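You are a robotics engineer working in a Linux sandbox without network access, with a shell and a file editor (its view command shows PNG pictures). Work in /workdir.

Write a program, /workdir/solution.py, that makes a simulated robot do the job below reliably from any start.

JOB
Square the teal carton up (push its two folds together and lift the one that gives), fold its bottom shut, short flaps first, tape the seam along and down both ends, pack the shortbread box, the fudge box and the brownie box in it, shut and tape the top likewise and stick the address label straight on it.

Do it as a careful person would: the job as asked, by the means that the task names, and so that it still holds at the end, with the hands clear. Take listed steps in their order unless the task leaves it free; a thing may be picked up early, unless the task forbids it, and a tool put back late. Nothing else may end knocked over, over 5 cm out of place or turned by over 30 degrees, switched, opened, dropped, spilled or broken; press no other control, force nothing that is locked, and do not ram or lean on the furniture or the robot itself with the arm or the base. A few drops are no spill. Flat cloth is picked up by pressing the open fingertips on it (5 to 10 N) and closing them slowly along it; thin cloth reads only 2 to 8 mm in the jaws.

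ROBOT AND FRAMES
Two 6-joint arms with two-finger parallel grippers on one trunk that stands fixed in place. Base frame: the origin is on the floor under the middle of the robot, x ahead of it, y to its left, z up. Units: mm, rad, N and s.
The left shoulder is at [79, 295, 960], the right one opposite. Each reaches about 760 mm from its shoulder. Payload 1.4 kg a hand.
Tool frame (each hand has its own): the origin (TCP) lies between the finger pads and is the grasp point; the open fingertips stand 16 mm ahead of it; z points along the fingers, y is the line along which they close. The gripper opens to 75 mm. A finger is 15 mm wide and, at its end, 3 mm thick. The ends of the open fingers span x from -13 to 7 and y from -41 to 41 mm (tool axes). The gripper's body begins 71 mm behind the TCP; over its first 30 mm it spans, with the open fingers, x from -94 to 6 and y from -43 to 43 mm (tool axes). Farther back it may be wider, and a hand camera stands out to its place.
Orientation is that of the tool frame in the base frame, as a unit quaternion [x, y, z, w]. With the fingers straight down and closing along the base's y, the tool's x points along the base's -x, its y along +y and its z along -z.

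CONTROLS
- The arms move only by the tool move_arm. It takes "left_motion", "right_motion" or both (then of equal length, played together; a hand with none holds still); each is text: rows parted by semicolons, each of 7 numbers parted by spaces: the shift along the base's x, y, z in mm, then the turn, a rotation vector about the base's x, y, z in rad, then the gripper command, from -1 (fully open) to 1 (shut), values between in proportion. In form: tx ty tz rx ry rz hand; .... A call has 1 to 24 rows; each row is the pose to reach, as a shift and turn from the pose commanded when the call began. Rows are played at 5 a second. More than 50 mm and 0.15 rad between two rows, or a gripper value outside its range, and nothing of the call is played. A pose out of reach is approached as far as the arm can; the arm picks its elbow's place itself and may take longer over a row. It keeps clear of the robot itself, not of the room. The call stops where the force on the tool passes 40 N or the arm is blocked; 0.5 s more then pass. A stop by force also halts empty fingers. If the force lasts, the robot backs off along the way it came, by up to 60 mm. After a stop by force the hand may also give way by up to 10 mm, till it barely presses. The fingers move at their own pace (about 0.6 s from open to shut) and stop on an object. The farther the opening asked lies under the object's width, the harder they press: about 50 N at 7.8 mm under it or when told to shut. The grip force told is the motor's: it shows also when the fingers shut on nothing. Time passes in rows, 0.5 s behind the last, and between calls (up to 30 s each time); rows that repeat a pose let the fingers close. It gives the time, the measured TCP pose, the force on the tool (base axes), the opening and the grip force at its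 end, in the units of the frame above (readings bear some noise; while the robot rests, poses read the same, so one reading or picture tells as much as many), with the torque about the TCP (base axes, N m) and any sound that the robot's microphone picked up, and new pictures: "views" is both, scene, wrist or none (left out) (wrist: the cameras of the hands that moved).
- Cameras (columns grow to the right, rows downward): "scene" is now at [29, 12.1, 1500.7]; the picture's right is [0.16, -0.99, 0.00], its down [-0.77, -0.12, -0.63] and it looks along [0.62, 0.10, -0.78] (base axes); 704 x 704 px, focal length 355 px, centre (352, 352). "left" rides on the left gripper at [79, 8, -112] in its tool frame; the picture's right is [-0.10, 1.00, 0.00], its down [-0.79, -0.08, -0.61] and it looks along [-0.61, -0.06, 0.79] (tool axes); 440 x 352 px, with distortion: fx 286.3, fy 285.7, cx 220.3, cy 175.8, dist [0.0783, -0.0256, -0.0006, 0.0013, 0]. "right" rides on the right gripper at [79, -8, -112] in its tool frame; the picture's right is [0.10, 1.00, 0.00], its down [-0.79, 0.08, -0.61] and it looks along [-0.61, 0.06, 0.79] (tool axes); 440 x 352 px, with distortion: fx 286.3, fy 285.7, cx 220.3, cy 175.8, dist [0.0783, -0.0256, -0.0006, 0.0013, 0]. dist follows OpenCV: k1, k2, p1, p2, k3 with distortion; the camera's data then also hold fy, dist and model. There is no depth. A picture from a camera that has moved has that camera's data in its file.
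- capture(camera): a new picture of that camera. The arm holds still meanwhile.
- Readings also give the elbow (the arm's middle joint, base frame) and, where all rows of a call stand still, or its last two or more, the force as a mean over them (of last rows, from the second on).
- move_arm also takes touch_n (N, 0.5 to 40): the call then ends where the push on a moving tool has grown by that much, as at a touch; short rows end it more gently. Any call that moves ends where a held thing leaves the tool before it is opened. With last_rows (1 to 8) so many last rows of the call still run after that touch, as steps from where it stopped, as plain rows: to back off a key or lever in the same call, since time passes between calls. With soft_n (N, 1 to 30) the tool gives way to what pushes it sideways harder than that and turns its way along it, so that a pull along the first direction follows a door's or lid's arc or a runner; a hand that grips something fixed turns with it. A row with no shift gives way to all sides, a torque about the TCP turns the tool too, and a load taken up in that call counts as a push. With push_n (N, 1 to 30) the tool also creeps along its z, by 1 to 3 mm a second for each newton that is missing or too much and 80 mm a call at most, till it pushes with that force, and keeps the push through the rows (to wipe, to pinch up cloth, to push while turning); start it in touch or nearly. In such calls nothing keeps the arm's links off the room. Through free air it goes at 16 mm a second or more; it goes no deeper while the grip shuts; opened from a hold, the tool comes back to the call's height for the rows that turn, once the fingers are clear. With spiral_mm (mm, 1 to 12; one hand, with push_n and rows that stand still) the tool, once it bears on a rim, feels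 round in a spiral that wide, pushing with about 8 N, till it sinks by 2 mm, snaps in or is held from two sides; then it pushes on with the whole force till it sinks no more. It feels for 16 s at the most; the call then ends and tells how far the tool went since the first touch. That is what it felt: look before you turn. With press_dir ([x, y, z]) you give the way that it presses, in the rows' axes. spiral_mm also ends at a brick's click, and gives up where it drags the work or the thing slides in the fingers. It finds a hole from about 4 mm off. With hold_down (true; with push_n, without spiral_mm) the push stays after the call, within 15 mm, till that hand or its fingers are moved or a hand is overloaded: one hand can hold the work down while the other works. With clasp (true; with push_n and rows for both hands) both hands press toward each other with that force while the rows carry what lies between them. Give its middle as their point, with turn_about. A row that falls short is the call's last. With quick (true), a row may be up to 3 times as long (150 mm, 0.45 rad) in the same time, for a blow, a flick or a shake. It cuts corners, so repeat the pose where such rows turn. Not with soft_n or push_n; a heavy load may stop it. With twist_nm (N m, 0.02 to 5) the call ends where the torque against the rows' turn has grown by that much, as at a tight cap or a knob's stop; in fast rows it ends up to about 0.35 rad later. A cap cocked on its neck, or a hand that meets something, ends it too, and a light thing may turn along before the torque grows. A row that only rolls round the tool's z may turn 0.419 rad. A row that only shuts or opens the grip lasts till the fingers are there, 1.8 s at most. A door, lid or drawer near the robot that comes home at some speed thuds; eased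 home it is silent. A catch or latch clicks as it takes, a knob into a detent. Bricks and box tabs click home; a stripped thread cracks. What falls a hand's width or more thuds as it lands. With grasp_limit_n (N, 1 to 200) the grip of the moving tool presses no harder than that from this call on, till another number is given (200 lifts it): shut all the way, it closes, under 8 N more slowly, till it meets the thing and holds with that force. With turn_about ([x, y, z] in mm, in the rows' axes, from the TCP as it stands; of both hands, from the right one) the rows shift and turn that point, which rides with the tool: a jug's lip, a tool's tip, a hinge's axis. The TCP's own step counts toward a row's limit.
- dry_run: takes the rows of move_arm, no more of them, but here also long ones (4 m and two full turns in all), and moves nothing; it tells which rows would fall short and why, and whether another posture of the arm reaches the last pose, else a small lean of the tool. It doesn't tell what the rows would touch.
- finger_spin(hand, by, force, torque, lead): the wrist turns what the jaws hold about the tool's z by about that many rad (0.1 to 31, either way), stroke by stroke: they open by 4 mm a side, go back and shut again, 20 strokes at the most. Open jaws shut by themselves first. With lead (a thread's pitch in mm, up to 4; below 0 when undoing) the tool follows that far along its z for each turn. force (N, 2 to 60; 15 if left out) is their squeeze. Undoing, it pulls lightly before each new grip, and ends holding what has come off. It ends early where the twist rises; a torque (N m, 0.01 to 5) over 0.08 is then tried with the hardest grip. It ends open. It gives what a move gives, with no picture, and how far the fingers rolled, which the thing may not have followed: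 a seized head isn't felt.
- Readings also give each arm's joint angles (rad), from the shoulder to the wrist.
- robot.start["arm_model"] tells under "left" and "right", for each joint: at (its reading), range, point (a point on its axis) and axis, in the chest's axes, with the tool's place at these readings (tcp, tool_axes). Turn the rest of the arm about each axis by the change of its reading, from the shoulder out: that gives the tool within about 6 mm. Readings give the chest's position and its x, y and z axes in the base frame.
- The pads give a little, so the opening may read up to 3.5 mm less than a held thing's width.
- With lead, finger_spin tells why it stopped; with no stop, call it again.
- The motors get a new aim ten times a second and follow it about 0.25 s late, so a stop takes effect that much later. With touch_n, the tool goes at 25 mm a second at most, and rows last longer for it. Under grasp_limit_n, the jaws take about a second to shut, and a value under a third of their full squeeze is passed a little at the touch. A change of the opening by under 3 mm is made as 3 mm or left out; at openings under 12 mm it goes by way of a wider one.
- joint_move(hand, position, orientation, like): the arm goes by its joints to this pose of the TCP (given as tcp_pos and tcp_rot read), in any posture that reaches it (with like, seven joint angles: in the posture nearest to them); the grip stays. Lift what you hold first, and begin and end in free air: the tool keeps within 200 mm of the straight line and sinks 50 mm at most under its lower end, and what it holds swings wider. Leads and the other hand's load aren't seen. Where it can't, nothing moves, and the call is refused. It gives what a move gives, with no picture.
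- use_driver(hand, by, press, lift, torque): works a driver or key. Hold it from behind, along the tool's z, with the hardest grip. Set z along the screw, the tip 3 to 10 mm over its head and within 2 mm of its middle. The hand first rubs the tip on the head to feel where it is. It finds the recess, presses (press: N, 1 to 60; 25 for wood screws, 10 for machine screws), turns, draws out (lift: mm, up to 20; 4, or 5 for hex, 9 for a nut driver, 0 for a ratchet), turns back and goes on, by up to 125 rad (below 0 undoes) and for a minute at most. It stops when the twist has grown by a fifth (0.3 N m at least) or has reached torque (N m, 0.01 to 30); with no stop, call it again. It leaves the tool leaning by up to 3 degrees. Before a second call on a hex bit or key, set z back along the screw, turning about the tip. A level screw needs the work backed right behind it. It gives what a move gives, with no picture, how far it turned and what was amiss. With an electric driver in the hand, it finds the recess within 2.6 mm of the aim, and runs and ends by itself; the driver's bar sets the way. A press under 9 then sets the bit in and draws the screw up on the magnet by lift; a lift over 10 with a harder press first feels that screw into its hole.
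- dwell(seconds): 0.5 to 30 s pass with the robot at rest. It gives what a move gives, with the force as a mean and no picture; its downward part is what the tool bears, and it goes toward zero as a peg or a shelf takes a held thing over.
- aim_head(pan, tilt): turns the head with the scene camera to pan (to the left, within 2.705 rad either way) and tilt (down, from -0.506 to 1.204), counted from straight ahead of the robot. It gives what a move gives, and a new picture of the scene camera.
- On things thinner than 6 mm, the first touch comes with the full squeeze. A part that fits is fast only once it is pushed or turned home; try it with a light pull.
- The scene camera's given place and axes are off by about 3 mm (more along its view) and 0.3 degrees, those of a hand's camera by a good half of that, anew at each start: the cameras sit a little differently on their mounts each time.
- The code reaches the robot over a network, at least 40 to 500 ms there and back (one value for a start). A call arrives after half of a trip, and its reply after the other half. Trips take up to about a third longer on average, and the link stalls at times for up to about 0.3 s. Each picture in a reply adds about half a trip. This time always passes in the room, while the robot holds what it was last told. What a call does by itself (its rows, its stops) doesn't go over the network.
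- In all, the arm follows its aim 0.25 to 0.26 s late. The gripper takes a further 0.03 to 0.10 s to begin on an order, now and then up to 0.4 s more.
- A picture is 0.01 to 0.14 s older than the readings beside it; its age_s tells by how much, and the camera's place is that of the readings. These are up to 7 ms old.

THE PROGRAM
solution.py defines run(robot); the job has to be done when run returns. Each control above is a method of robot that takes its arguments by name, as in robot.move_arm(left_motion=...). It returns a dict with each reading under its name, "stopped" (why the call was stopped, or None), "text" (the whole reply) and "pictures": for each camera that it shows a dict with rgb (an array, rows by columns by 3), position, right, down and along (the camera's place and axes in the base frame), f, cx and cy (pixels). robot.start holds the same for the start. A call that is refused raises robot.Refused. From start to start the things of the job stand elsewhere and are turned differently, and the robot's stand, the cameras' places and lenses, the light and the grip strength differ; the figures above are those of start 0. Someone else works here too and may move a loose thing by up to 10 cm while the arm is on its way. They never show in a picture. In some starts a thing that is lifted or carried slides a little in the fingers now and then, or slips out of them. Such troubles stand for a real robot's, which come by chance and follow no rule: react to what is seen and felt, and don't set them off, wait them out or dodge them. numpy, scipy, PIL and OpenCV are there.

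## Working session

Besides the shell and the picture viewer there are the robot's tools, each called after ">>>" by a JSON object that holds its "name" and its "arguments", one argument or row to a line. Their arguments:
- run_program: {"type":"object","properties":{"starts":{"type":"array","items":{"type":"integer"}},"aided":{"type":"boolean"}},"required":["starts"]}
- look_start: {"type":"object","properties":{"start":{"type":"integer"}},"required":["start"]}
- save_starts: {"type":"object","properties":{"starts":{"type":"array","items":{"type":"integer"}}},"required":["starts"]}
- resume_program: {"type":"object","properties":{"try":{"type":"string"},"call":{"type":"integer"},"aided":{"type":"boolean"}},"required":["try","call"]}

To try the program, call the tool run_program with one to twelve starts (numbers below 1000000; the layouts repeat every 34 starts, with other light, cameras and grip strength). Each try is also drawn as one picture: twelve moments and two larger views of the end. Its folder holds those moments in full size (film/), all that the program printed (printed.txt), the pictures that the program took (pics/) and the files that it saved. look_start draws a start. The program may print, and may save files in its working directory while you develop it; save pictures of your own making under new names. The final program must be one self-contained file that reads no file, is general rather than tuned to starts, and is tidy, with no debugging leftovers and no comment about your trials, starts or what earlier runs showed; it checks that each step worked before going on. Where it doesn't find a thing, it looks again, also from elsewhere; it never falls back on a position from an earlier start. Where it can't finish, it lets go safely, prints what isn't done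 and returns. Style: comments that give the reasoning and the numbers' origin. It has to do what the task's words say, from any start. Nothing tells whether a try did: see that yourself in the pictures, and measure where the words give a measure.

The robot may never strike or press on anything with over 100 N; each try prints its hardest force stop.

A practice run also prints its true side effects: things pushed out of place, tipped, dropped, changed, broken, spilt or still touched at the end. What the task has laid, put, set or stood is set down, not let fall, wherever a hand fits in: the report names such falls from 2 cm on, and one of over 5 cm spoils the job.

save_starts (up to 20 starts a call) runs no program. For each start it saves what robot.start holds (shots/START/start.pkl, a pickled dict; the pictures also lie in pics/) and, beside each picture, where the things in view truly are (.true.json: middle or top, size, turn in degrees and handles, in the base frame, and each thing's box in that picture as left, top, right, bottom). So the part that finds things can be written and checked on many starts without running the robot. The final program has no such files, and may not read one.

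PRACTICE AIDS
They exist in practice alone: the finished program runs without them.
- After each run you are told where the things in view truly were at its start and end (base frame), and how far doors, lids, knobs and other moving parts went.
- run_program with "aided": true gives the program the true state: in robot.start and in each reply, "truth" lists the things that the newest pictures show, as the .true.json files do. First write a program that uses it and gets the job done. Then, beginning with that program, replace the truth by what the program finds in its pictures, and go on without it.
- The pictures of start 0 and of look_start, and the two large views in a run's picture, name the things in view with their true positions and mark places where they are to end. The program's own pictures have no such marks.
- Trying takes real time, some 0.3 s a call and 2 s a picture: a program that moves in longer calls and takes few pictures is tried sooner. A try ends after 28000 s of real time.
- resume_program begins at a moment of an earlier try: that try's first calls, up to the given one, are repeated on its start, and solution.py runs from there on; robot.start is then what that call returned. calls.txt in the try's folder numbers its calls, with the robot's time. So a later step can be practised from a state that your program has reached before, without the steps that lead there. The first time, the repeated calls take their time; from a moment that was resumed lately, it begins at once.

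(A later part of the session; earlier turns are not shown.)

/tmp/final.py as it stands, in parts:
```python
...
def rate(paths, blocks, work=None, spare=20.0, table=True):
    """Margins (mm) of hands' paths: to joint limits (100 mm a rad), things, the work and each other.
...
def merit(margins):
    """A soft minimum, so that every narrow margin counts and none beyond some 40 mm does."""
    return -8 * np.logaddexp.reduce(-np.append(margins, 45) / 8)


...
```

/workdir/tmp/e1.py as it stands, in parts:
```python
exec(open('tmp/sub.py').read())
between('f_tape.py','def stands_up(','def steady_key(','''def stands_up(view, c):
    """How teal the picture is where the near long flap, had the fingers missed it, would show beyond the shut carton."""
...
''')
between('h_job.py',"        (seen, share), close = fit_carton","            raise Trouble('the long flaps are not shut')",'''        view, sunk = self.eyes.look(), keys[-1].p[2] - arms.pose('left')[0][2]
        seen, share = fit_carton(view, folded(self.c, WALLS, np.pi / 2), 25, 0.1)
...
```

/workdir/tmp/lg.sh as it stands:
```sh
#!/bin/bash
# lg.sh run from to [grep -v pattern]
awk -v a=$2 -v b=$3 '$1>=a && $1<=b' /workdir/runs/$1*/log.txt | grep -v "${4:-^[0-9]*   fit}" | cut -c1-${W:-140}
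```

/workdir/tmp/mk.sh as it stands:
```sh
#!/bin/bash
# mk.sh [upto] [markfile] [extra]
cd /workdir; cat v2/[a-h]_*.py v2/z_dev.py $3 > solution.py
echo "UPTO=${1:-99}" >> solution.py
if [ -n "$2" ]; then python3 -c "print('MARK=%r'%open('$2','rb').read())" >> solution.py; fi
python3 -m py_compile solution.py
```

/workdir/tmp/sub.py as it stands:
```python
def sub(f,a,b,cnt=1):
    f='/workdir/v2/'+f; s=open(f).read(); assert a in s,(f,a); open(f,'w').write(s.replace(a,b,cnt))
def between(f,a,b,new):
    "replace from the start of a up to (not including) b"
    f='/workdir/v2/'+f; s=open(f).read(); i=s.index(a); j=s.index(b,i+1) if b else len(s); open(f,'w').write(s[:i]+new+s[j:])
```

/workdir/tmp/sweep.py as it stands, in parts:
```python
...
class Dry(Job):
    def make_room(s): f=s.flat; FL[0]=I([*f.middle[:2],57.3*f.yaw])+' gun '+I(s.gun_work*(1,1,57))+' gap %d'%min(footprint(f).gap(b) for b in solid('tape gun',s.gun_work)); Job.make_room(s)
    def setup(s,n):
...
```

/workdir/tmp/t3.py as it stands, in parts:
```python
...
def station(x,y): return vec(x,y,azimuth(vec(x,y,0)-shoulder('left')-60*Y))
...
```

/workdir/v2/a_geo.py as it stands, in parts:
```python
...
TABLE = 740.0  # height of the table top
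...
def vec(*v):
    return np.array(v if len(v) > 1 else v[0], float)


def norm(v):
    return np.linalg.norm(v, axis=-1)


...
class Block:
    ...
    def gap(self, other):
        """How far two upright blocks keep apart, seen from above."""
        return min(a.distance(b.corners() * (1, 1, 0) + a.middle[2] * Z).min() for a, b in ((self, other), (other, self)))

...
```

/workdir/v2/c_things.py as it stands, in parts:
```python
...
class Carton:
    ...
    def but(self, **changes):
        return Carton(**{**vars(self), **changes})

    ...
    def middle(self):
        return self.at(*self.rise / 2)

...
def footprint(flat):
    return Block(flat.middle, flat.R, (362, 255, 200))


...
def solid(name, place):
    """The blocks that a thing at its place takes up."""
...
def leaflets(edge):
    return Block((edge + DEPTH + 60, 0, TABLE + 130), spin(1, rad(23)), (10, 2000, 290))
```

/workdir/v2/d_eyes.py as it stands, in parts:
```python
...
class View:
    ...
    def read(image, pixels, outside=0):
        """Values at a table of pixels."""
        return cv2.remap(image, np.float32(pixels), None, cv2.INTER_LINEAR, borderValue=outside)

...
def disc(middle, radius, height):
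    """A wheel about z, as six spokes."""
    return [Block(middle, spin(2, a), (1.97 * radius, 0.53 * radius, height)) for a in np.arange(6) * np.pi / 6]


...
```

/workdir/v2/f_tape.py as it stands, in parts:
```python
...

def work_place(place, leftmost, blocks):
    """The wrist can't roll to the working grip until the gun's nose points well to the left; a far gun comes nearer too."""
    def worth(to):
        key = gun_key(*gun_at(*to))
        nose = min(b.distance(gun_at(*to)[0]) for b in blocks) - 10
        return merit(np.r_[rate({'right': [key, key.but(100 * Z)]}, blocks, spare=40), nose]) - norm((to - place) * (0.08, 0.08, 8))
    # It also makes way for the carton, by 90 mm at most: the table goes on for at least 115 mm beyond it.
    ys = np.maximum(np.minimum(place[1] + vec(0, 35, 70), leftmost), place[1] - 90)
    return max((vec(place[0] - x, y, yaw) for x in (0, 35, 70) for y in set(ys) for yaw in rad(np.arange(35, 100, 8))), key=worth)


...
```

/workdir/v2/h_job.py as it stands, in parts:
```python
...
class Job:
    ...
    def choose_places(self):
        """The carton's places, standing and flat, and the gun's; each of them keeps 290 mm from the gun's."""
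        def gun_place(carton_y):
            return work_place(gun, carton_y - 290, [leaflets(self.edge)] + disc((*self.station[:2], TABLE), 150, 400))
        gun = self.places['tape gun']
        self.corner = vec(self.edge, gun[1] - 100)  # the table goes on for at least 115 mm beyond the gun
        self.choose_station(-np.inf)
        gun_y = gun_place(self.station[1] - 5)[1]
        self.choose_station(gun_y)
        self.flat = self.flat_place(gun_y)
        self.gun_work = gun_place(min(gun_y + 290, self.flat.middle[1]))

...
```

```bash
cd /workdir; cat v2/b_arms.py
```

```text
# ------------------------------------------------------------------ motion
# The joints are springs with dry friction. Both were measured from the readings:
# a row is commanded beyond its aim by the friction's lag and by the deflection
# that makes the wanted force, so forces need no sensor.

STIFFNESS = vec(80, 80, 80, 10, 10, 10)  # N m / rad
LAG = vec(4.5, 13, 10, 11, 9, 8) / 1000  # rad


class Short(Trouble):
    """A row was not played to its end."""


class Key:
    """A pose to pass, the jaws' opening there, and the force (N) and torque (N m) to exert.

    weight (N) is what the hand carries besides, at centre in the tool's axes.
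    """

    weight, centre = 0.0, ZERO

    def __init__(self, p, R, width=0.0, force=ZERO, torque=ZERO, weight=0.0, centre=ZERO):
        self.p, self.R, self.width = vec(p), R, float(width)
        self.force, self.torque, self.weight, self.centre = vec(force), vec(torque), weight, centre

    def load(self):
        lift = self.weight * Z
        return np.concatenate([self.force + lift, self.torque + cross(self.R @ self.centre, lift) / 1000])

    def but(self, shift=ZERO, **changes):
        return Key(**{**vars(self), 'p': self.p + shift, **changes})

    def towards(self, other, part):
        mix = {k: v + (getattr(other, k) - v) * part for k, v in vars(self).items() if k != 'R'}
        return Key(R=from_vector(to_vector(other.R @ self.R.T) * part) @ self.R, **mix)


def solve(hand, keys):
    """Joint angles at the keys, those to command for the keys' forces, and the room left to the limits."""
    q, room = inverse(hand, vec([k.p for k in keys]), vec([k.R for k in keys]))
    load = vec([k.load() for k in keys])
    if not load.any():
        return q, q, room
    aim = q + (jacobian(hand, q) @ load[..., None])[..., 0] / STIFFNESS
    # The elbow must not be commanded through the stretched posture, at 0.24 rad.
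    limit = np.minimum(np.minimum(aim - RANGE[:, 0], RANGE[:, 1] - aim).min(-1), aim[:, 2] - 0.35)
    return q, aim, np.minimum(room, limit)


class Arms:
    """Both arms, moved in true poses: the readings are corrected by the joints' zero errors."""

    def __init__(self, robot):
        self.robot = robot
        self.reading = dict(robot.start)
        self.zero = {h: np.zeros(6) for h in HANDS}
        self.bias = {h: np.zeros(6) for h in HANDS}
        self.commanded, self.goal, self.drift = {}, {}, {}
        self.stopped = []  # the hands that were stopped or fell short since they were last at rest
        for hand in HANDS:
            self.restart(hand, self.opening(hand))

    def restart(self, hand, width):
        """Take the measured pose as the commanded one, as the robot does after a stop."""
        R = Rotation.from_quat(self.reading[hand + '_tcp_rot']).as_matrix()
        self.commanded[hand] = vec(self.reading[hand + '_tcp_pos']), R
        self.goal[hand] = Key(*self.pose(hand), width)
        self.drift[hand] = np.zeros(6)

    def resume(self, hand):
        """In free air after a stop: the pose that the robot then took is not told, so it is given a known one."""
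        p, R = self.commanded[hand]
        self.stopped = [other for other in self.stopped if other != hand]
        with suppress(self.robot.Refused):
            self.note(self.robot.joint_move(hand=hand, position=p.tolist(), orientation=Rotation.from_matrix(R).as_quat().tolist(),
                                            like=list(self.reading[hand + '_joint angles'])))

    def note(self, reply):
        self.reading.update(reply)
        return reply

    def read_joints(self, hand):
        j, s = self.reading[hand + '_joint angles'], SIDE[hand]
        return vec(-s * j[0], j[1], j[3], j[4], s * (j[5] - np.pi / 2), -s * j[6])

    def joints(self, hand):
        return self.read_joints(hand) + self.zero[hand]

    def pose(self, hand):
        return forward(hand, self.joints(hand))

    def opening(self, hand):
        return self.reading[hand + '_grip_width']

    def push(self, hand):
        """The force at the fingertips, from how far the joints are sprung; the wrist's tell it best."""
        q, aim, _ = solve(hand, [self.goal[hand]])
        torque = STIFFNESS * (aim[0] - self.joints(hand))
        doubt = STIFFNESS * LAG
        return np.linalg.lstsq(jacobian(hand, q[0])[:, :3] / doubt[:, None], torque / doubt, rcond=None)[0]

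    def wait(self, seconds):
        self.note(self.robot.dwell(seconds=seconds))

    def rows(self, hand, keys):
        """TCP poses to command for the keys, and which way each joint's friction then acts."""
        q, aim, room = solve(hand, [self.goal[hand]] + keys)
        if room[1:].min() < min(room[0], 0) - 0.02:
            raise Trouble('a pose is out of the %s arm\'s reach' % hand)
        drift = [self.drift[hand]]
        for change in np.diff(q, axis=0):
            drift.append(np.clip(drift[-1] + change / 0.003, -1, 1))
        aim = aim[1:] - self.zero[hand] + self.bias[hand] + vec(drift[1:]) * LAG
        p, R = forward(hand, np.clip(aim, RANGE[:, 0] + 0.01, RANGE[:, 1] - 0.01))
        return p - AHEAD * R[..., 2], R, drift[1:]

    def move(self, step=35.0, options=None, **paths):
        """Take one or both hands through their keys, in step with each other, at most step mm a row."""
        paths = {h: [p] if isinstance(p, Key) else list(p) for h, p in paths.items()}
        count = max(map(len, paths.values()))
        paths = {h: [self.goal[h]] + p + p[-1:] * (count - len(p)) for h, p in paths.items()}
        pieces = np.ones(count)
        for keys in paths.values():
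            for i, (a, b) in enumerate(zip(keys, keys[1:])):
                pieces[i] = max(pieces[i], norm(b.p - a.p) / step, norm(to_vector(b.R @ a.R.T)) * 300 / step,
                                norm(b.force - a.force) / 2.5, abs(b.width - a.width) / 20)
        paths = {h: [a.towards(b, (j + 1) / n) for a, b, n in zip(keys, keys[1:], np.ceil(pieces - 1e-6))
                     for j in range(int(n))] for h, keys in paths.items()}
        rows = {h: list(zip(*self.rows(h, keys), keys)) for h, keys in paths.items()}
        self.keep_within_limits(rows)
        for first in range(0, len(next(iter(rows.values()))), 24):
            self.play({h: r[first:first + 24] for h, r in rows.items()}, options or {})

    def keep_within_limits(self, rows):
        """Halve the rows that would pass move_arm's 50 mm or 0.15 rad."""
        i = 0
        while i < len(next(iter(rows.values()))):
            before = {h: r[i - 1][:2] if i else self.commanded[h] for h, r in rows.items()}
            steps = {h: (r[i][0] - before[h][0], to_vector(r[i][1] @ before[h][1].T)) for h, r in rows.items()}
            if all(norm(shift) < 49 and norm(turn) < 0.148 for shift, turn in steps.values()):
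                i += 1
                continue
            for h, (shift, turn) in steps.items():
                rows[h].insert(i, (before[h][0] + shift / 2, from_vector(turn / 2) @ before[h][1]) + rows[h][i][2:])

    def play(self, rows, options):
        motion = {}
        for hand, part in rows.items():
            p0, R0 = self.commanded[hand]
            lines = [(*(p - p0), *to_vector(R @ R0.T), np.clip(1 - k.width / 37.5, -1, 1)) for p, R, _, k in part]
            motion[hand + '_motion'] = ';'.join(' '.join('%.4f' % v for v in line) for line in lines)
        reply = self.note(self.robot.move_arm(**motion, **options))
        short = re.findall(r'(\w+) hand out of reach.*?row (\d+).*?short by ([\d.]+) mm and ([\d.]+) rad', reply['text'])
        for hand, part in rows.items():
            part = [self.commanded[hand]] + part[:min([int(row) for _, row, *_ in short], default=24)]
            (p0, R0, *_), (p, R, self.drift[hand], self.goal[hand]) = part[-2:]
            # A row that falls short is the call's last, and stays commanded as far as it got.
            turn = to_vector(R0 @ R.T)
            back = min(1, sum((float(mm) + 300 * float(angle)) / (norm(p0 - p) + 300 * norm(turn) + 0.1) for h, _, mm, angle in short if h == hand))
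            self.commanded[hand] = p + back * (p0 - p), from_vector(back * turn) @ R
            if reply['stopped']:
                self.restart(hand, self.goal[hand].width)
            if reply['stopped'] or short:
                self.stopped.append(hand)
        if reply['stopped']:
            raise Trouble(reply['stopped'])
        if short:
            raise Short(next(line for line in reply['text'].splitlines() if 'out of reach' in line))

    def jaws(self, hand, width, **options):
        """Open or shut one hand where it is, and give the fingers time to arrive."""
        self.move(options=options, **{hand: [self.goal[hand].but(width=width)] * 3})

    def settle(self, *hands):
        """In free air, take out what the joints still miss of their goal."""
        for hand in hands:
            miss = solve(hand, [self.goal[hand]])[0][0] - self.joints(hand)
            self.bias[hand] = np.clip(self.bias[hand] + 0.7 * miss, -0.03, 0.03)


# ---------------------------------------------------------------- planning

# The robot's column, plate and shoulders, as large as dry_run shows it to take them, less 8 mm.
BODY = [Block((0, 0, 1200), np.eye(3), (110, 110, 700)), Block((0, 0, 849), np.eye(3), (340, 960, 30))] + [
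    Block(shoulder(hand), np.eye(3), (120, 110, 200)) for hand in HANDS]


def clearance(balls, blocks, spare=0.0):
    """Least gap between the arm and the blocks, sparing the first mm of the fingers."""
    keep = BEHIND >= spare
    gaps = [(b.distance(balls[..., keep, :]) - RADII[keep]).min() for b in blocks]
    # A sheet of card may pass between the balls: then there are some close to both of its faces.
    for sheet in (b for b, gap in zip(blocks, gaps[:]) if b.size[2] < 5 and gap < 16):
        local = (balls - sheet.middle) @ sheet.R
        inset = (sheet.size[:2] / 2 - abs(local[..., :2])).min(-1)
        gaps.append(-np.minimum(*[np.where(abs(local[..., 2] - side) < 9, inset, -99).max(-1) for side in (-9, 9)]).max())
    return min(gaps, default=99.0)


def rate(paths, blocks, work=None, spare=20.0, table=True):
    """Margins (mm) of hands' paths: to joint limits (100 mm a rad), things, the work and each other.

    work(i) gives the blocks that are being handled, as they stand at key i.
    """
    margins, aimed = [], []
    for hand, keys in paths.items():
        q, aim, room = solve(hand, keys)
        width = vec([k.width for k in keys])
        balls = arm_balls(hand, q, width)
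        margins += [100 * room.min(), clearance(balls, blocks + BODY)]
        if table:
            margins.append((balls[..., 2] - RADII - TABLE)[:, BEHIND >= spare].min() + 10)
        if work:
            margins.append(min(clearance(b, work(i), spare) for i, b in enumerate(balls)) + 10)
        # The robot keeps its arms apart by their commanded poses, not by the true ones.
        aimed.append((balls, balls if aim is q else arm_balls(hand, aim, width)))
        # It takes an arm for blocked that stays some 120 mm behind its command.
        margins.append(125 - norm(aimed[-1][1] - balls)[:, 0].max())
    if len(aimed) == 2:
        margins.append(min(arm_gap(a, b) for a, b in zip(*aimed)) - 15)
    return vec(margins)


def merit(margins):
    """A soft minimum, so that every narrow margin counts and none beyond some 40 mm does."""
    return -8 * np.logaddexp.reduce(-np.append(margins, 45) / 8)


def best(margins_of, first, low, high, rounds=250):
    """The numbers within bounds that give the widest margins, by a random climb from a first guess."""
    rng = np.random.default_rng(0)
    low, high = vec(low), vec(high)
    x = np.clip(vec(first), low, high)
    top = merit(margins_of(x))
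    for i in range(rounds):
        if top > 33:
            break
        width = (high - low) * 0.35 * 0.15 ** (i / rounds) * (rng.random(len(x)) < max(0.4, 1.5 / len(x)))
        trial = np.clip(x + width * rng.standard_normal(len(x)), low, high)
        value = merit(margins_of(trial)) if width.any() else top
        if value > top:
            x, top = trial, value
    return x, margins_of(x)


def best_of(margins_of, choices, rounds=80, tried=3):
    """The best of several ways, each given as (way, first guess, low, high); the most promising are refined."""
    choices = sorted(choices, key=lambda choice: -merit(margins_of(choice[0], vec(choice[1]))))
    found = []
    for way, *bounds in choices[:tried]:
        found.append((way, *best(lambda v: margins_of(way, v), *bounds, rounds)))
        if merit(found[-1][2]) > 25:
            break
    return max(found, key=lambda plan: merit(plan[2]))


def route(hand, start, goal, blocks, held=None, other=None):
    """Joint angles along a clear way from one key to another, or None.

    held are balls (tool axes: x, y, z, radius) of what the hand carries, other the balls of the other arm.
    """
    (q0, q1), _, _ = solve(hand, [start, goal])
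    radii = RADII if held is None else np.r_[RADII, held[:, 3]]

    def gaps(q):
        balls = arm_balls(hand, q, np.full(len(q), max(start.width, goal.width)))
        if held is not None:
            p, R = forward(hand, q)
            balls = np.concatenate([balls, p[:, None] + held[:, :3] @ R.transpose(0, 2, 1)], 1)
        d = [balls[..., 2] - TABLE] + [b.distance(balls) for b in blocks + BODY]
        if other is not None:
            d.append((cdist(balls.reshape(-1, 3), other) - RADII).min(1).reshape(len(q), -1) - 15)
        return (np.min(d, 0) - radii).min(1), balls

    def through(vias):
        stops = [q0] + vias + [q1]
        counts = [2 + int(abs((b - a) * (550, 550, 400, 300, 250, 200)).max() / 25) for a, b in zip(stops, stops[1:])]
        q = np.vstack([q0] + [np.linspace(a, b, n)[1:] for a, b, n in zip(stops, stops[1:], counts)])
        gap, balls = gaps(q)
        gone = np.r_[0, np.cumsum(norm(np.diff(balls, axis=0)).max(1))]
        # Near its two ends the way may be as narrow as they are.
        spare = gap - np.minimum(30, np.minimum(gap[0] + 0.15 * gone, gap[-1] + 0.15 * (gone[-1] - gone)) - 3)
        return spare.min(), q, gone, vias, spare.argmin(), np.searchsorted(np.cumsum(vec(counts) - 1), spare.argmin())

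    def near(key, shift):
        q, room = inverse(hand, key.p + shift, key.R)
        return [q] if room > 0.03 else []

    def varied(q, spread, lift):
        q = q + rng.normal(0, spread, 6) - rng.uniform(0, lift) * vec(0, 1, 0, 0, 0, 0)
        return np.clip(q, np.maximum(RANGE[:, 0] + 0.1, (-9, -9, 0.6, -9, -9, -9)), RANGE[:, 1] - 0.1)

    rng = np.random.default_rng(1)
    tries = [[]] + [near(start, h * Z) + near(goal, h * Z) for h in (60, 130)]
    tries += [near(start, -h * start.R[:, 2]) + near(goal, -h * goal.R[:, 2]) for h in (50, 100)]
    found = None
    for i in range(400):
        if i < len(tries):
            vias = tries[i]
        elif i < 70:
            ends = [near(k, rng.normal(0, 35, 3) + rng.uniform(0, 90) * Z - rng.uniform(0, 70) * k.R[:, 2]) for k in (start, goal)]
            vias = ends[0] + [varied((q0 + q1) / 2, 0.25, 0.6)] * (rng.random() < 0.6) + ends[1]
        else:  # the best way so far is bent where it is narrowest
            _, q, _, vias, narrowest, leg = found
            size = rng.uniform(0.03, 0.25)
            vias = vias[:leg] + [varied(q[narrowest], size, size)] + vias[leg:]
            if len(vias) > 1 and rng.random() < len(vias) / 6:
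                del vias[rng.choice([k for k in (leg - 1, leg + 1) if 0 <= k < len(vias)])]
        way = through(vias)
        if found is None or way[0] > found[0]:
            found = way
        if found[0] >= -i / 40:
            break
    return found[1:3] if found[0] > -14 else None


def travel(arms, blocks, held=None, step=42.0, **goals):
    """Take hands through free air to their goals: together where they keep apart, else one by one."""
    held = held or {}

    def balls(hand, key):
        return arm_balls(hand, solve(hand, [key])[0], vec([key.width]))[0]

    def keys(hand, way, count=None):
        q, gone = way
        count = count or 1 + int(gone[-1] / step)
        parts = np.arange(1, count + 1) / count
        p, R = forward(hand, np.column_stack([np.interp(parts * gone[-1], gone, j) for j in q.T]))
        return [arms.goal[hand].towards(goals[hand], f).but(p=a, R=b) for f, a, b in zip(parts, p, R)]

    if len(goals) == 2:
        ways = {h: route(h, arms.goal[h], goals[h], blocks, held.get(h)) for h in HANDS}
        if all(ways.values()) and not held:
            count = 1 + int(max(w[1][-1] for w in ways.values()) / step)
            paths = {h: keys(h, ways[h], count) for h in HANDS}
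            gap = [arm_gap(*([balls(h, paths[h][i])] for h in HANDS)) for i in range(count)]
            if min(gap) > min(40, gap[0] - 3, gap[-1] - 3):
                return arms.move(step=49, **paths)
    for order in (list(goals), list(goals)[::-1])[:len(goals)]:
        now, ways = dict(arms.goal), {}
        for hand in order:
            other = HANDS[hand == 'left']
            ways[hand] = route(hand, now[hand], goals[hand], blocks, held.get(hand), balls(other, now[other]))
            now[hand] = goals[hand]
        if all(ways.values()) and (len(goals) == 1 or arm_gap([balls(order[0], goals[order[0]])], [balls(order[1], arms.goal[order[1]])]) > 15):
            for hand in order:
                arms.move(step=49, **{hand: keys(hand, ways[hand])})
            return None
    raise Trouble('no clear way for the arm')
```

```bash
cd /workdir; export OMP_NUM_THREADS=1; python3 - <<'E'
exec(open('tmp/sub.py').read())
sub('f_tape.py','''def work_place(place, leftmost, blocks):''','''def work_place(place, leftmost, blocks, flats=()):''')
sub('f_tape.py','''        return merit(np.r_[rate({'right': [key, key.but(100 * Z)]}, blocks, spare=40), nose]) - norm((to - place) * (0.08, 0.08, 8))''','''        gaps = [footprint(flat).gap(part) for flat in flats for part in solid('tape gun', to)]
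        return merit(np.r_[rate({'right': [key, key.but(100 * Z)]}, blocks, spare=40), nose, gaps]) - norm((to - place) * (0.08, 0.08, 8))''')
sub('f_tape.py','''place[1] + vec(0, 35, 70), leftmost)''','''place[1] + vec(-90, -60, -30, 0, 35, 70), leftmost)''')
sub('h_job.py','''        def gun_place(carton_y):
            return work_place(gun, carton_y - 290, [leaflets(self.edge)] + disc((*self.station[:2], TABLE), 150, 400))''','''        def gun_place(carton_y, *flats):
            return work_place(gun, carton_y - 290, [leaflets(self.edge)] + disc((*self.station[:2], TABLE), 150, 400), flats)''')
sub('h_job.py','''gun_place(min(gun_y + 290, self.flat.middle[1]))''','''gun_place(min(gun_y + 290, self.flat.middle[1]), self.flat)''')
E
(python3 tmp/sweep.py to2 28 16 0 4 10 9 > tmp/o1.txt &  python3 tmp/sweep.py to2 33 3 13 12 5 1 > tmp/o2.txt; wait); cat tmp/o1.txt tmp/o2.txt
```

```text
28 e246 y-105 475,-135 ['475,-210,-90 gun 396,-543,35 gap 56'] | bR>276,-483:56 slid31 | ok 68s/16s
16 e246 y-155 475,-156 ['458,-231,-71 gun 396,-586,35 gap 51'] swin-12 swin11 | bR>296,-486:50 slid32 fR>336,134:74 | ok 95s/48s
0 e346 y-55 491,-135 ['475,-164,-90 gun 496,-514,43 gap 69'] | slid35 | ok 39s/13s
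4 e246 y-55 475,-135 ['475,-155,-90 gun 396,-505,43 gap 69'] | bR>276,-375:65 slid35 | ok 67s/16s
10 e296 y-155 475,-135 ['475,-207,-71 gun 446,-567,35 gap 67'] swin1 | bR>346,-477:74 slid25 | ok 66s/43s
9 e196 y-105 452,-181 ['452,-210,-90 gun 381,-560,35 gap 73'] | bR>266,190:47 slid32 | ok 66s/17s
33 e196 y-5 452,-170 ['452,-180,-90 gun 381,-470,35 gap 13'] | bR>246,100:38 slid35 | ok 64s/16s
3 e196 y-205 452,-187 ['452,-235,-90 gun 381,-590,35 gap 78'] swin11 | fR>246,-550:67 bR>386,50:48 slid28 sR>266,-10:90 | ok 127s/26s
13 e196 y-205 452,-187 ['452,-235,-90 gun 381,-570,35 gap 58'] swin11 | fR>266,10:82 bR>246,-550:53 slid31 | ok 96s/19s
12 e346 y-205 491,-190 ['475,-264,-80 gun 496,-589,35 gap 52'] swin-12 pry9 | sL>416,31:61 slid22 rake20,1 bR>396,-589:56 | ok 114s/32s
5 e346 y-205 491,-135 ['475,-210,-90 gun 496,-554,35 gap 67'] | fR>376,-509:62 slid25 rake18,2 bR>376,171:11 | ok 118s/21s
1 e296 y-155 475,-135 ['475,-168,-90 gun 446,-528,43 gap 79'] | sR>326,-488:52 slid34 rake19,2 bR>366,172:17 | ok 109s/20s
```

```bash
cd /workdir; export OMP_NUM_THREADS=1; python3 - <<'E'
exec(open('tmp/sub.py').read())
sub('f_tape.py','''footprint(flat).gap(part) for''','''footprint(flat).gap(part) + 12 for''')
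E
sed -i "s/FL\[0\]=I(\[\*f.middle\[:2\],57.3\*f.yaw\])+' gun '/FL[0]=I([*f.middle[:2],57.3*f.yaw])+' gun '+I(s.places['tape gun'][:2])+'>'/" tmp/sweep.py
(timeout 560 python3 tmp/sweep.py 28 16 0 4 10 9 > tmp/o1.txt &  timeout 560 python3 tmp/sweep.py 33 3 13 12 5 1 > tmp/o2.txt; wait); cat tmp/o1.txt tmp/o2.txt
```

```text
28 e246 y-105 475,-135 ['475,-210,-90 gun 466,-483>396,-543,35 gap 56'] | bR>276,-483:56 slid31 | | | | upril21 45,-39,24 | pack-74 sR>356,-363:90 pack-67 fR>376,117:87 | bend9 | | | labe10 pres24 | ok 987s/71s
16 e246 y-155 475,-156 ['458,-231,-71 gun 466,-526>431,-556,35 gap 34'] swin-12 swin11 | bR>296,-486:50 slid32 fR>336,134:74 | | | | upril19 50,-43,21 | | | | | pres22 | ok 978s/80s
0 e346 y-55 491,-135 ['475,-164,-90 gun 566,-424>496,-514,43 gap 69'] | slid35 | | shor11 | | upril22 33,-42,23 | pack-98 sR>416,-384:86 pack-68 fL>396,116:77 pack-65 bL>416,96:90 | | | | labe4 pres22 | ok 979s/69s
4 e246 y-55 475,-135 ['475,-155,-90 gun 466,-415>396,-505,43 gap 69'] | bR>276,-375:65 slid35 | | | | upril21 43,-39,24 | pack-95 sL>356,125:91 pack-102 fR>376,125:89 | bend9 | | | pres24 | ok 987s/66s
10 e296 y-155 475,-135 ['475,-207,-71 gun 516,-537>446,-567,35 gap 67'] swin1 | bR>346,-477:74 slid25 | | | | upril21 45,-39,24 | pack-22 sR>406,-357:90 pack-27 fR>386,123:90 | bend9 | | | pres24 | ok 1004s/92s
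9 e196 y-105 452,-181 ['452,-210,-90 gun 416,-470>381,-560,35 gap 73'] | bR>266,190:47 slid32 | | | | upril14 45,-50,24 | pack-2 fL>326,50:91 | bend2 | | | pres22 | ok 969s/64s
33 e196 y-5 452,-170 ['452,-180,-90 gun 416,-380>381,-470,35 gap 13'] | bR>246,100:38 slid35 | | | stea11 | upril15 33,-53,24 | pack-80 sL>306,0:88 pack-32 fL>426,100:91 | bend0 | stea11 | | pres22 | ok 1009s/74s
3 e196 y-205 452,-187 ['452,-235,-90 gun 416,-590>381,-555,35 gap 43'] swin11 | fR>246,-550:67 bR>386,50:48 slid28 sR>266,-10:90 | swin11 | | | uprir17 -50,-25,23 | | bend2 | | | pres21 | ok 1007s/60s
13 e196 y-205 452,-187 ['452,-235,-90 gun 416,-570>381,-570,35 gap 58'] swin11 | fR>266,10:82 bR>246,-550:53 slid31 | swin11 | | | uprir17 -50,-25,23 | | bend2 | | | pres21 | ok 972s/57s
12 e346 y-205 491,-190 ['475,-264,-80 gun 566,-589>496,-554,35 gap 18'] swin-12 pry9 | sL>416,31:61 slid22 rake20,1 bR>396,-549:52 | | | | lay_11 uprir12 -45,-29,23 | pack-2 fL>416,51:71 | | | | pres18 | ok 1043s/74s
5 e346 y-205 491,-135 ['475,-210,-90 gun 566,-589>496,-554,35 gap 67'] | fR>376,-509:62 slid25 rake18,2 bR>376,171:11 | | shor11 | | upril21 45,-45,21 | pack-69 sR>436,-349:81 pack7 | | | | pres22 | ok 1006s/64s
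1 e296 y-155 475,-135 ['475,-168,-90 gun 516,-528>446,-528,43 gap 79'] | sR>326,-488:52 slid34 rake19,2 bR>366,172:17 | | | | upril21 43,-39,24 | pack8 pack8 | bend9 | | | pres24 | ok 976s/56s
```

```bash
cd /workdir; tmp/mk.sh 99 runs/119_start101/mark_6.pkl; cp -r v2 v2_ctx21
```

```text
(no output)
```

>>> {"name": "resume_program", "arguments": {
  "try": "119_start101",
  "call": 306,
  "aided": true
}}

```text
start 101: the program ran to its end; ended at 1451 s after 218 calls; force stops 0; side effects: none; picture: runs/122_start101/film.png
truly, at the start (base frame, mm): teal carton middle [398.0, -3.0, 742.0], turned -84.0 degrees; shortbread box middle [249.0, 246.0, 759.0], turned -123.0 degrees; teal carton inside top [353.0, -7.0, 818.0], turned -84.0 degrees; fudge box middle [397.0, 188.0, 756.0], turned -162.0 degrees; brownie box middle [557.0, 11.0, 758.0], turned -85.0 degrees; address label middle [488.0, 247.0, 815.0], turned -89.0 degrees; teal carton back bottom flap middle [324.0, -161.0, 751.0], turned to 0.0 degrees (shut 90.0, open 0.0); teal carton front bottom flap middle [309.0, -11.0, 742.0], turned to 0.0 degrees (shut 90.0, open 0.0); teal carton back wall middle [413.0, -152.0, 751.0], turned to 178.0 degrees (shut 90.0, open 0.0); teal carton left bottom flap middle [310.0, 19.0, 748.0], turned to 0.0 degrees (shut 90.0, open 0.0); teal carton left wall middle [395.0, 27.0, 748.0], turned to 2.0 degrees (shut 90.0, open 0.0); red-dotted tree biscuit middle [455.0, 392.0, 779.0], turned 0.0 degrees; swirl lollipop middle [348.0, 458.0, 779.0], turned -90.0 degrees; label feeder middle [526.0, 248.0, 777.0], turned -89.0 degrees; teal carton back top flap middle [501.0, -143.0, 751.0], turned to 0.0 degrees (shut 90.0,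 open 0.0); peppermint stick middle [301.0, 458.0, 772.0], turned 0.0 degrees
truly, at the end (base frame, mm): address label middle [417.0, -160.0, 845.0], turned -134.0 degrees; gingerbread roof middle [455.0, 524.0, 792.0], turned 0.0 degrees; gingerbread roof middle [455.0, 480.0, 792.0], turned 0.0 degrees; biscuit holder middle [410.0, 458.0, 755.0], turned -90.0 degrees; green-dotted tree biscuit middle [455.0, 436.0, 783.0], turned 0.0 degrees; grooved board middle [430.0, 730.0, 748.0], turned -90.0 degrees; red-dotted tree biscuit middle [455.0, 392.0, 779.0], turned 0.0 degrees
truly, parts that move: teal carton back bottom flap turns from 90 (shut) to 0 (open) degrees: 0 at the start, -59.2 to 90.3 on the way, 90 at the end; teal carton front bottom flap turns from 90 (shut) to 0 (open) degrees: 0 at the start, 0 to 90.3 on the way, 90 at the end; teal carton back wall turns from 90 (shut) to 0 (open) degrees: 178 at the start, 45 to 178 on the way, 89.8 at the end; teal carton left bottom flap turns from 90 (shut) to 0 (open) degrees: 0 at the start, 0 to 139.3 on the way, 89.7 at the end; teal carton left wall turns from 90 (shut) to 0 (open) degrees: 2 at the start, 2 to 135 on the way, 90.1 at the end; teal carton back top flap turns from 90 (shut) to 0 (open) degrees: 0 at the start, -14 to 90.3 on the way, 90.3 at the end; teal carton left top flap turns from 90 (shut) to 0 (open) degrees: 0 at the start, -0.1 to 136.3 on the way, 90 at the end; teal carton front top flap turns from 90 (shut) to 0 (open) degrees: 0 at the start, -2.9 to 90.3 on the way, 90.2 at the end
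7:363 8:437 9:493 10:500 11:523
```

```bash
cd /workdir; W=130 tmp/lg.sh 122_start101 300 530 'carton [0-9]\|  fit\|roll \|      [lr] '; cat runs/122_start101/printed.txt
```

```text
307 ===== 6 pack the boxes 858.2
307 CENTRE
307 PACK_BOX shortbread box
307    plan_pack ((1, 1), '-82,-12,47,125,22,74,58,125,36')
307 RELAY shortbread box
307    plan_relay (83, 'left', -1, [0.61, -0.05, 0.0, 0.0], '308,98,759')
309 again left shortbread box 249,243,56 true 249,246,759,-123,0
311   hold shortbread box 49.2
312   hold shortbread box 49.2
314   hold shortbread box 49.2
316 again left shortbread box 307,99,-40 true 306,102,759,140,0
316    plan_pack ((-1, -1), '49,33,50,125,29,78,61,125,40')
320 again right shortbread box 309,100,-40 true 306,102,759,140,0
322   hold shortbread box 49.2
323   hold shortbread box 49.2
324   hold shortbread box 49.2
325   hold shortbread box 49.2
328 CENTRE
328 PACK_BOX fudge box
328    plan_pack ((1, 1), '-34,38,40,125,24,74,48,125,36')
328 RELAY fudge box
328    plan_relay (91, 'left', -1, [-7.2, -0.6, 0.0, 0.0], '328,118,756')
330 again left fudge box 397,184,18 true 397,188,756,-162,0
332   hold fudge box 46.8
333   hold fudge box 46.8
335   hold fudge box 46.8
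337 again left fudge box 327,118,-41 true 325,122,756,140,0
337    plan_pack ((-1, -1), '41,49,44,125,33,81,52,125,37')
341 again right fudge box 330,117,-40 true 325,122,756,140,0
343   hold fudge box 46.8
344   hold fudge box 46.8
345   hold fudge box 46.8
346   hold fudge box 46.8
350 CENTRE
350 PACK_BOX brownie box
350    plan_pack ((-1, 1), '24,28,45,125,22,74,53,125,39')
352 again right brownie box 534,-471,-114 true 540,-466,758,-114,0
354   hold brownie box 51.2
355   hold brownie box 51.2
357   hold brownie box 51.2
358   hold brownie box 51.2
363 ===== 7 fold the top 1036.0
363 CENTRE
363 BEND left
363    plan_bend ('right', '62,79,156,33,114,30')
366   hold flap 2.8
372   hold flap 2.6
375 BEND right
375    plan_bend ('right', '60,75,156,33,112,32')
378   hold flap 2.6
384   hold flap 2.6
387 CENTRE
387 FOLD_SHORT
387    plan_short 53,71,83,73,44,54,83,90,26,17,15,82,18,27,50
403 CENTRE
406   hold flap 2.8
410 BEND front
410    plan_bend ('left', '19,-6,93,17,63,68')
413   hold flap 2.8
419   hold flap 2.8
423 BEND back
423    plan_bend ('left', '15,17,93,19,61,68')
427   hold flap 2.6
433   hold flap 2.8
437 ===== 8 tape the top 1243.5
437 TAKE_GUN
439 again right tape gun 424,-434,49 true 425,-433,769,50
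441   hold tape gun 21.8
444   hold tape gun 21.8
444 SHUT_LONG
450   stands 0.00
450   seam tip -10,12,-5 33.6 33.5
450 RUN_TAPE
463    plan_steady 57,60,106,34,50,22,-5,133,110,117,53,44
478    ! None heard: snap
484 LET_GO
485 PUT_BACK right
491 strip good True
493 taped True 0,100 0,100 0,100
493 ===== 9 put the tape gun back 1363.0
493 PIVOT_GUN
493    plan_pivot 61,41,83,125,40
495 again right tape gun 429,-436,48 true 425,-437,769,49
495    plan_pivot 60,41,83,125,40
497   hold tape gun 21.8
500 ===== 10 stick the label on 1380.2
500 TAKE_LABEL
504 locate label 488,242,0 true 488,247,815,1
504    plan_label (1, '23,13,78,125,65,34,121,22,125,25')
523 PRINT 7:363 8:437 9:493 10:500 11:523
7:363 8:437 9:493 10:500 11:523
```

View /workdir/runs/122_start101/film.png

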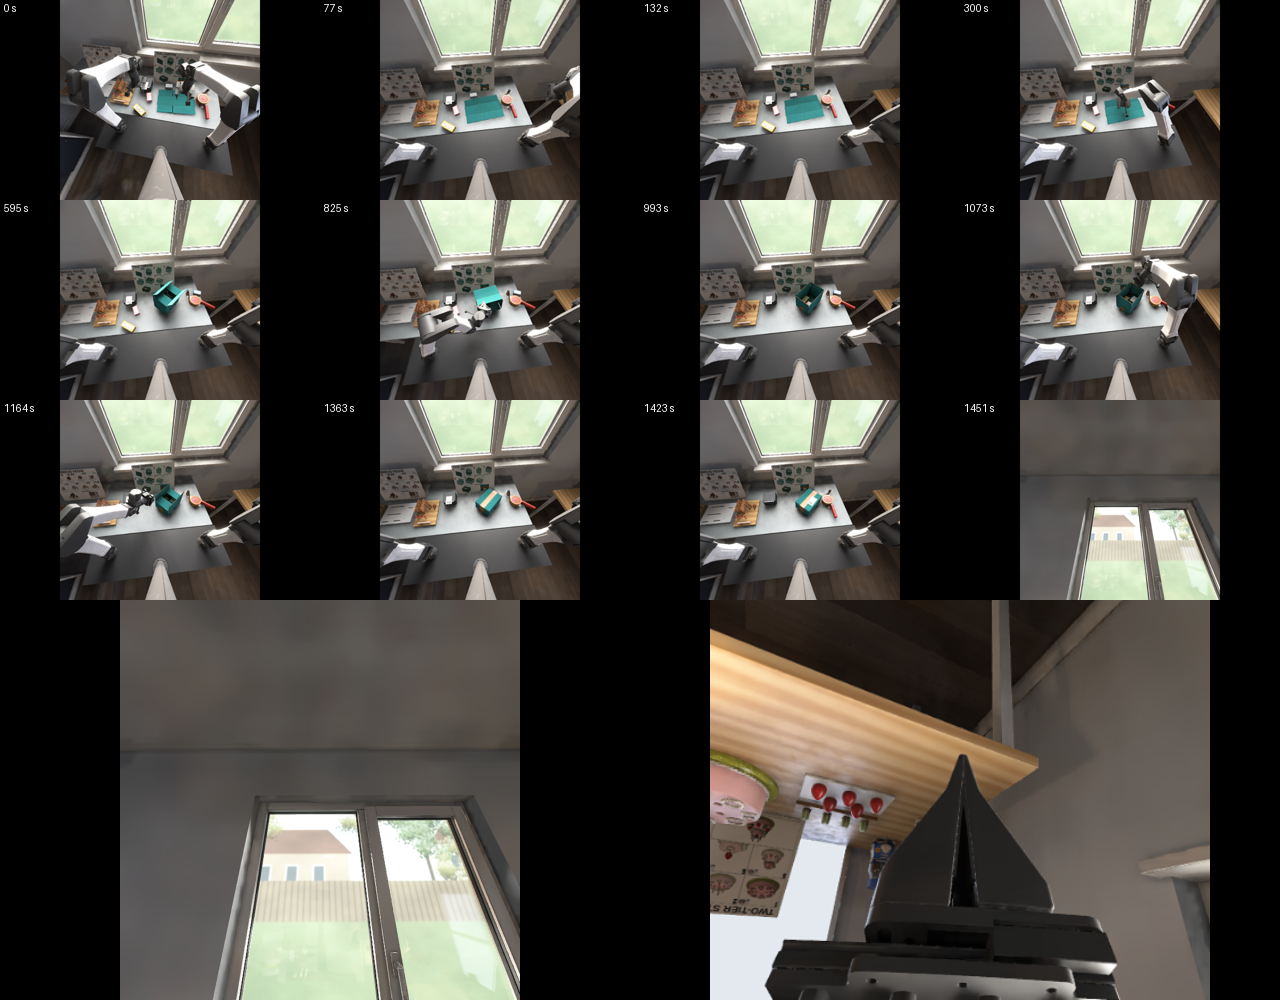

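```bash
cd /workdir; grep -n 'label' runs/122_start101/log.txt | tail -8; tail -5 runs/122_start101/log.txt; cat tmp/lg.sh; tmp/mk.sh
```

```text
150:500 ===== 10 stick the label on 1380.2
153:504 locate label 488,242,0 true 488,247,815,1
154:504    plan_label (1, '23,13,78,125,65,34,121,22,125,25')
157:515 label 416,-162,-44 carton 443,-137 y-45 t3 s90 f90,90,90,90 true 416,-158,846,-44
160:523 label 418,-164,-43 carton 444,-139 y-44 t3 s90 f90,90,90,90 true 417,-160,845,-44
515 label 416,-162,-44 carton 443,-137 y-45 t3 s90 f90,90,90,90 true 416,-158,846,-44
523   carton 30 0.78 444,-139 y-44 t3 s90 f90,90,90,90 true 444,-134 y-45 t3 s90 f90,90,90,90
523   fit scene 40 418,-164,-43 1.00 1.00
523 label 418,-164,-43 carton 444,-139 y-44 t3 s90 f90,90,90,90 true 417,-160,845,-44
523 PRINT 7:363 8:437 9:493 10:500 11:523
#!/bin/bash
# lg.sh run from to [grep -v pattern]
awk -v a=$2 -v b=$3 '$1>=a && $1<=b' /workdir/runs/$1*/log.txt | grep -v "${4:-^[0-9]*   fit}" | cut -c1-${W:-140}
```

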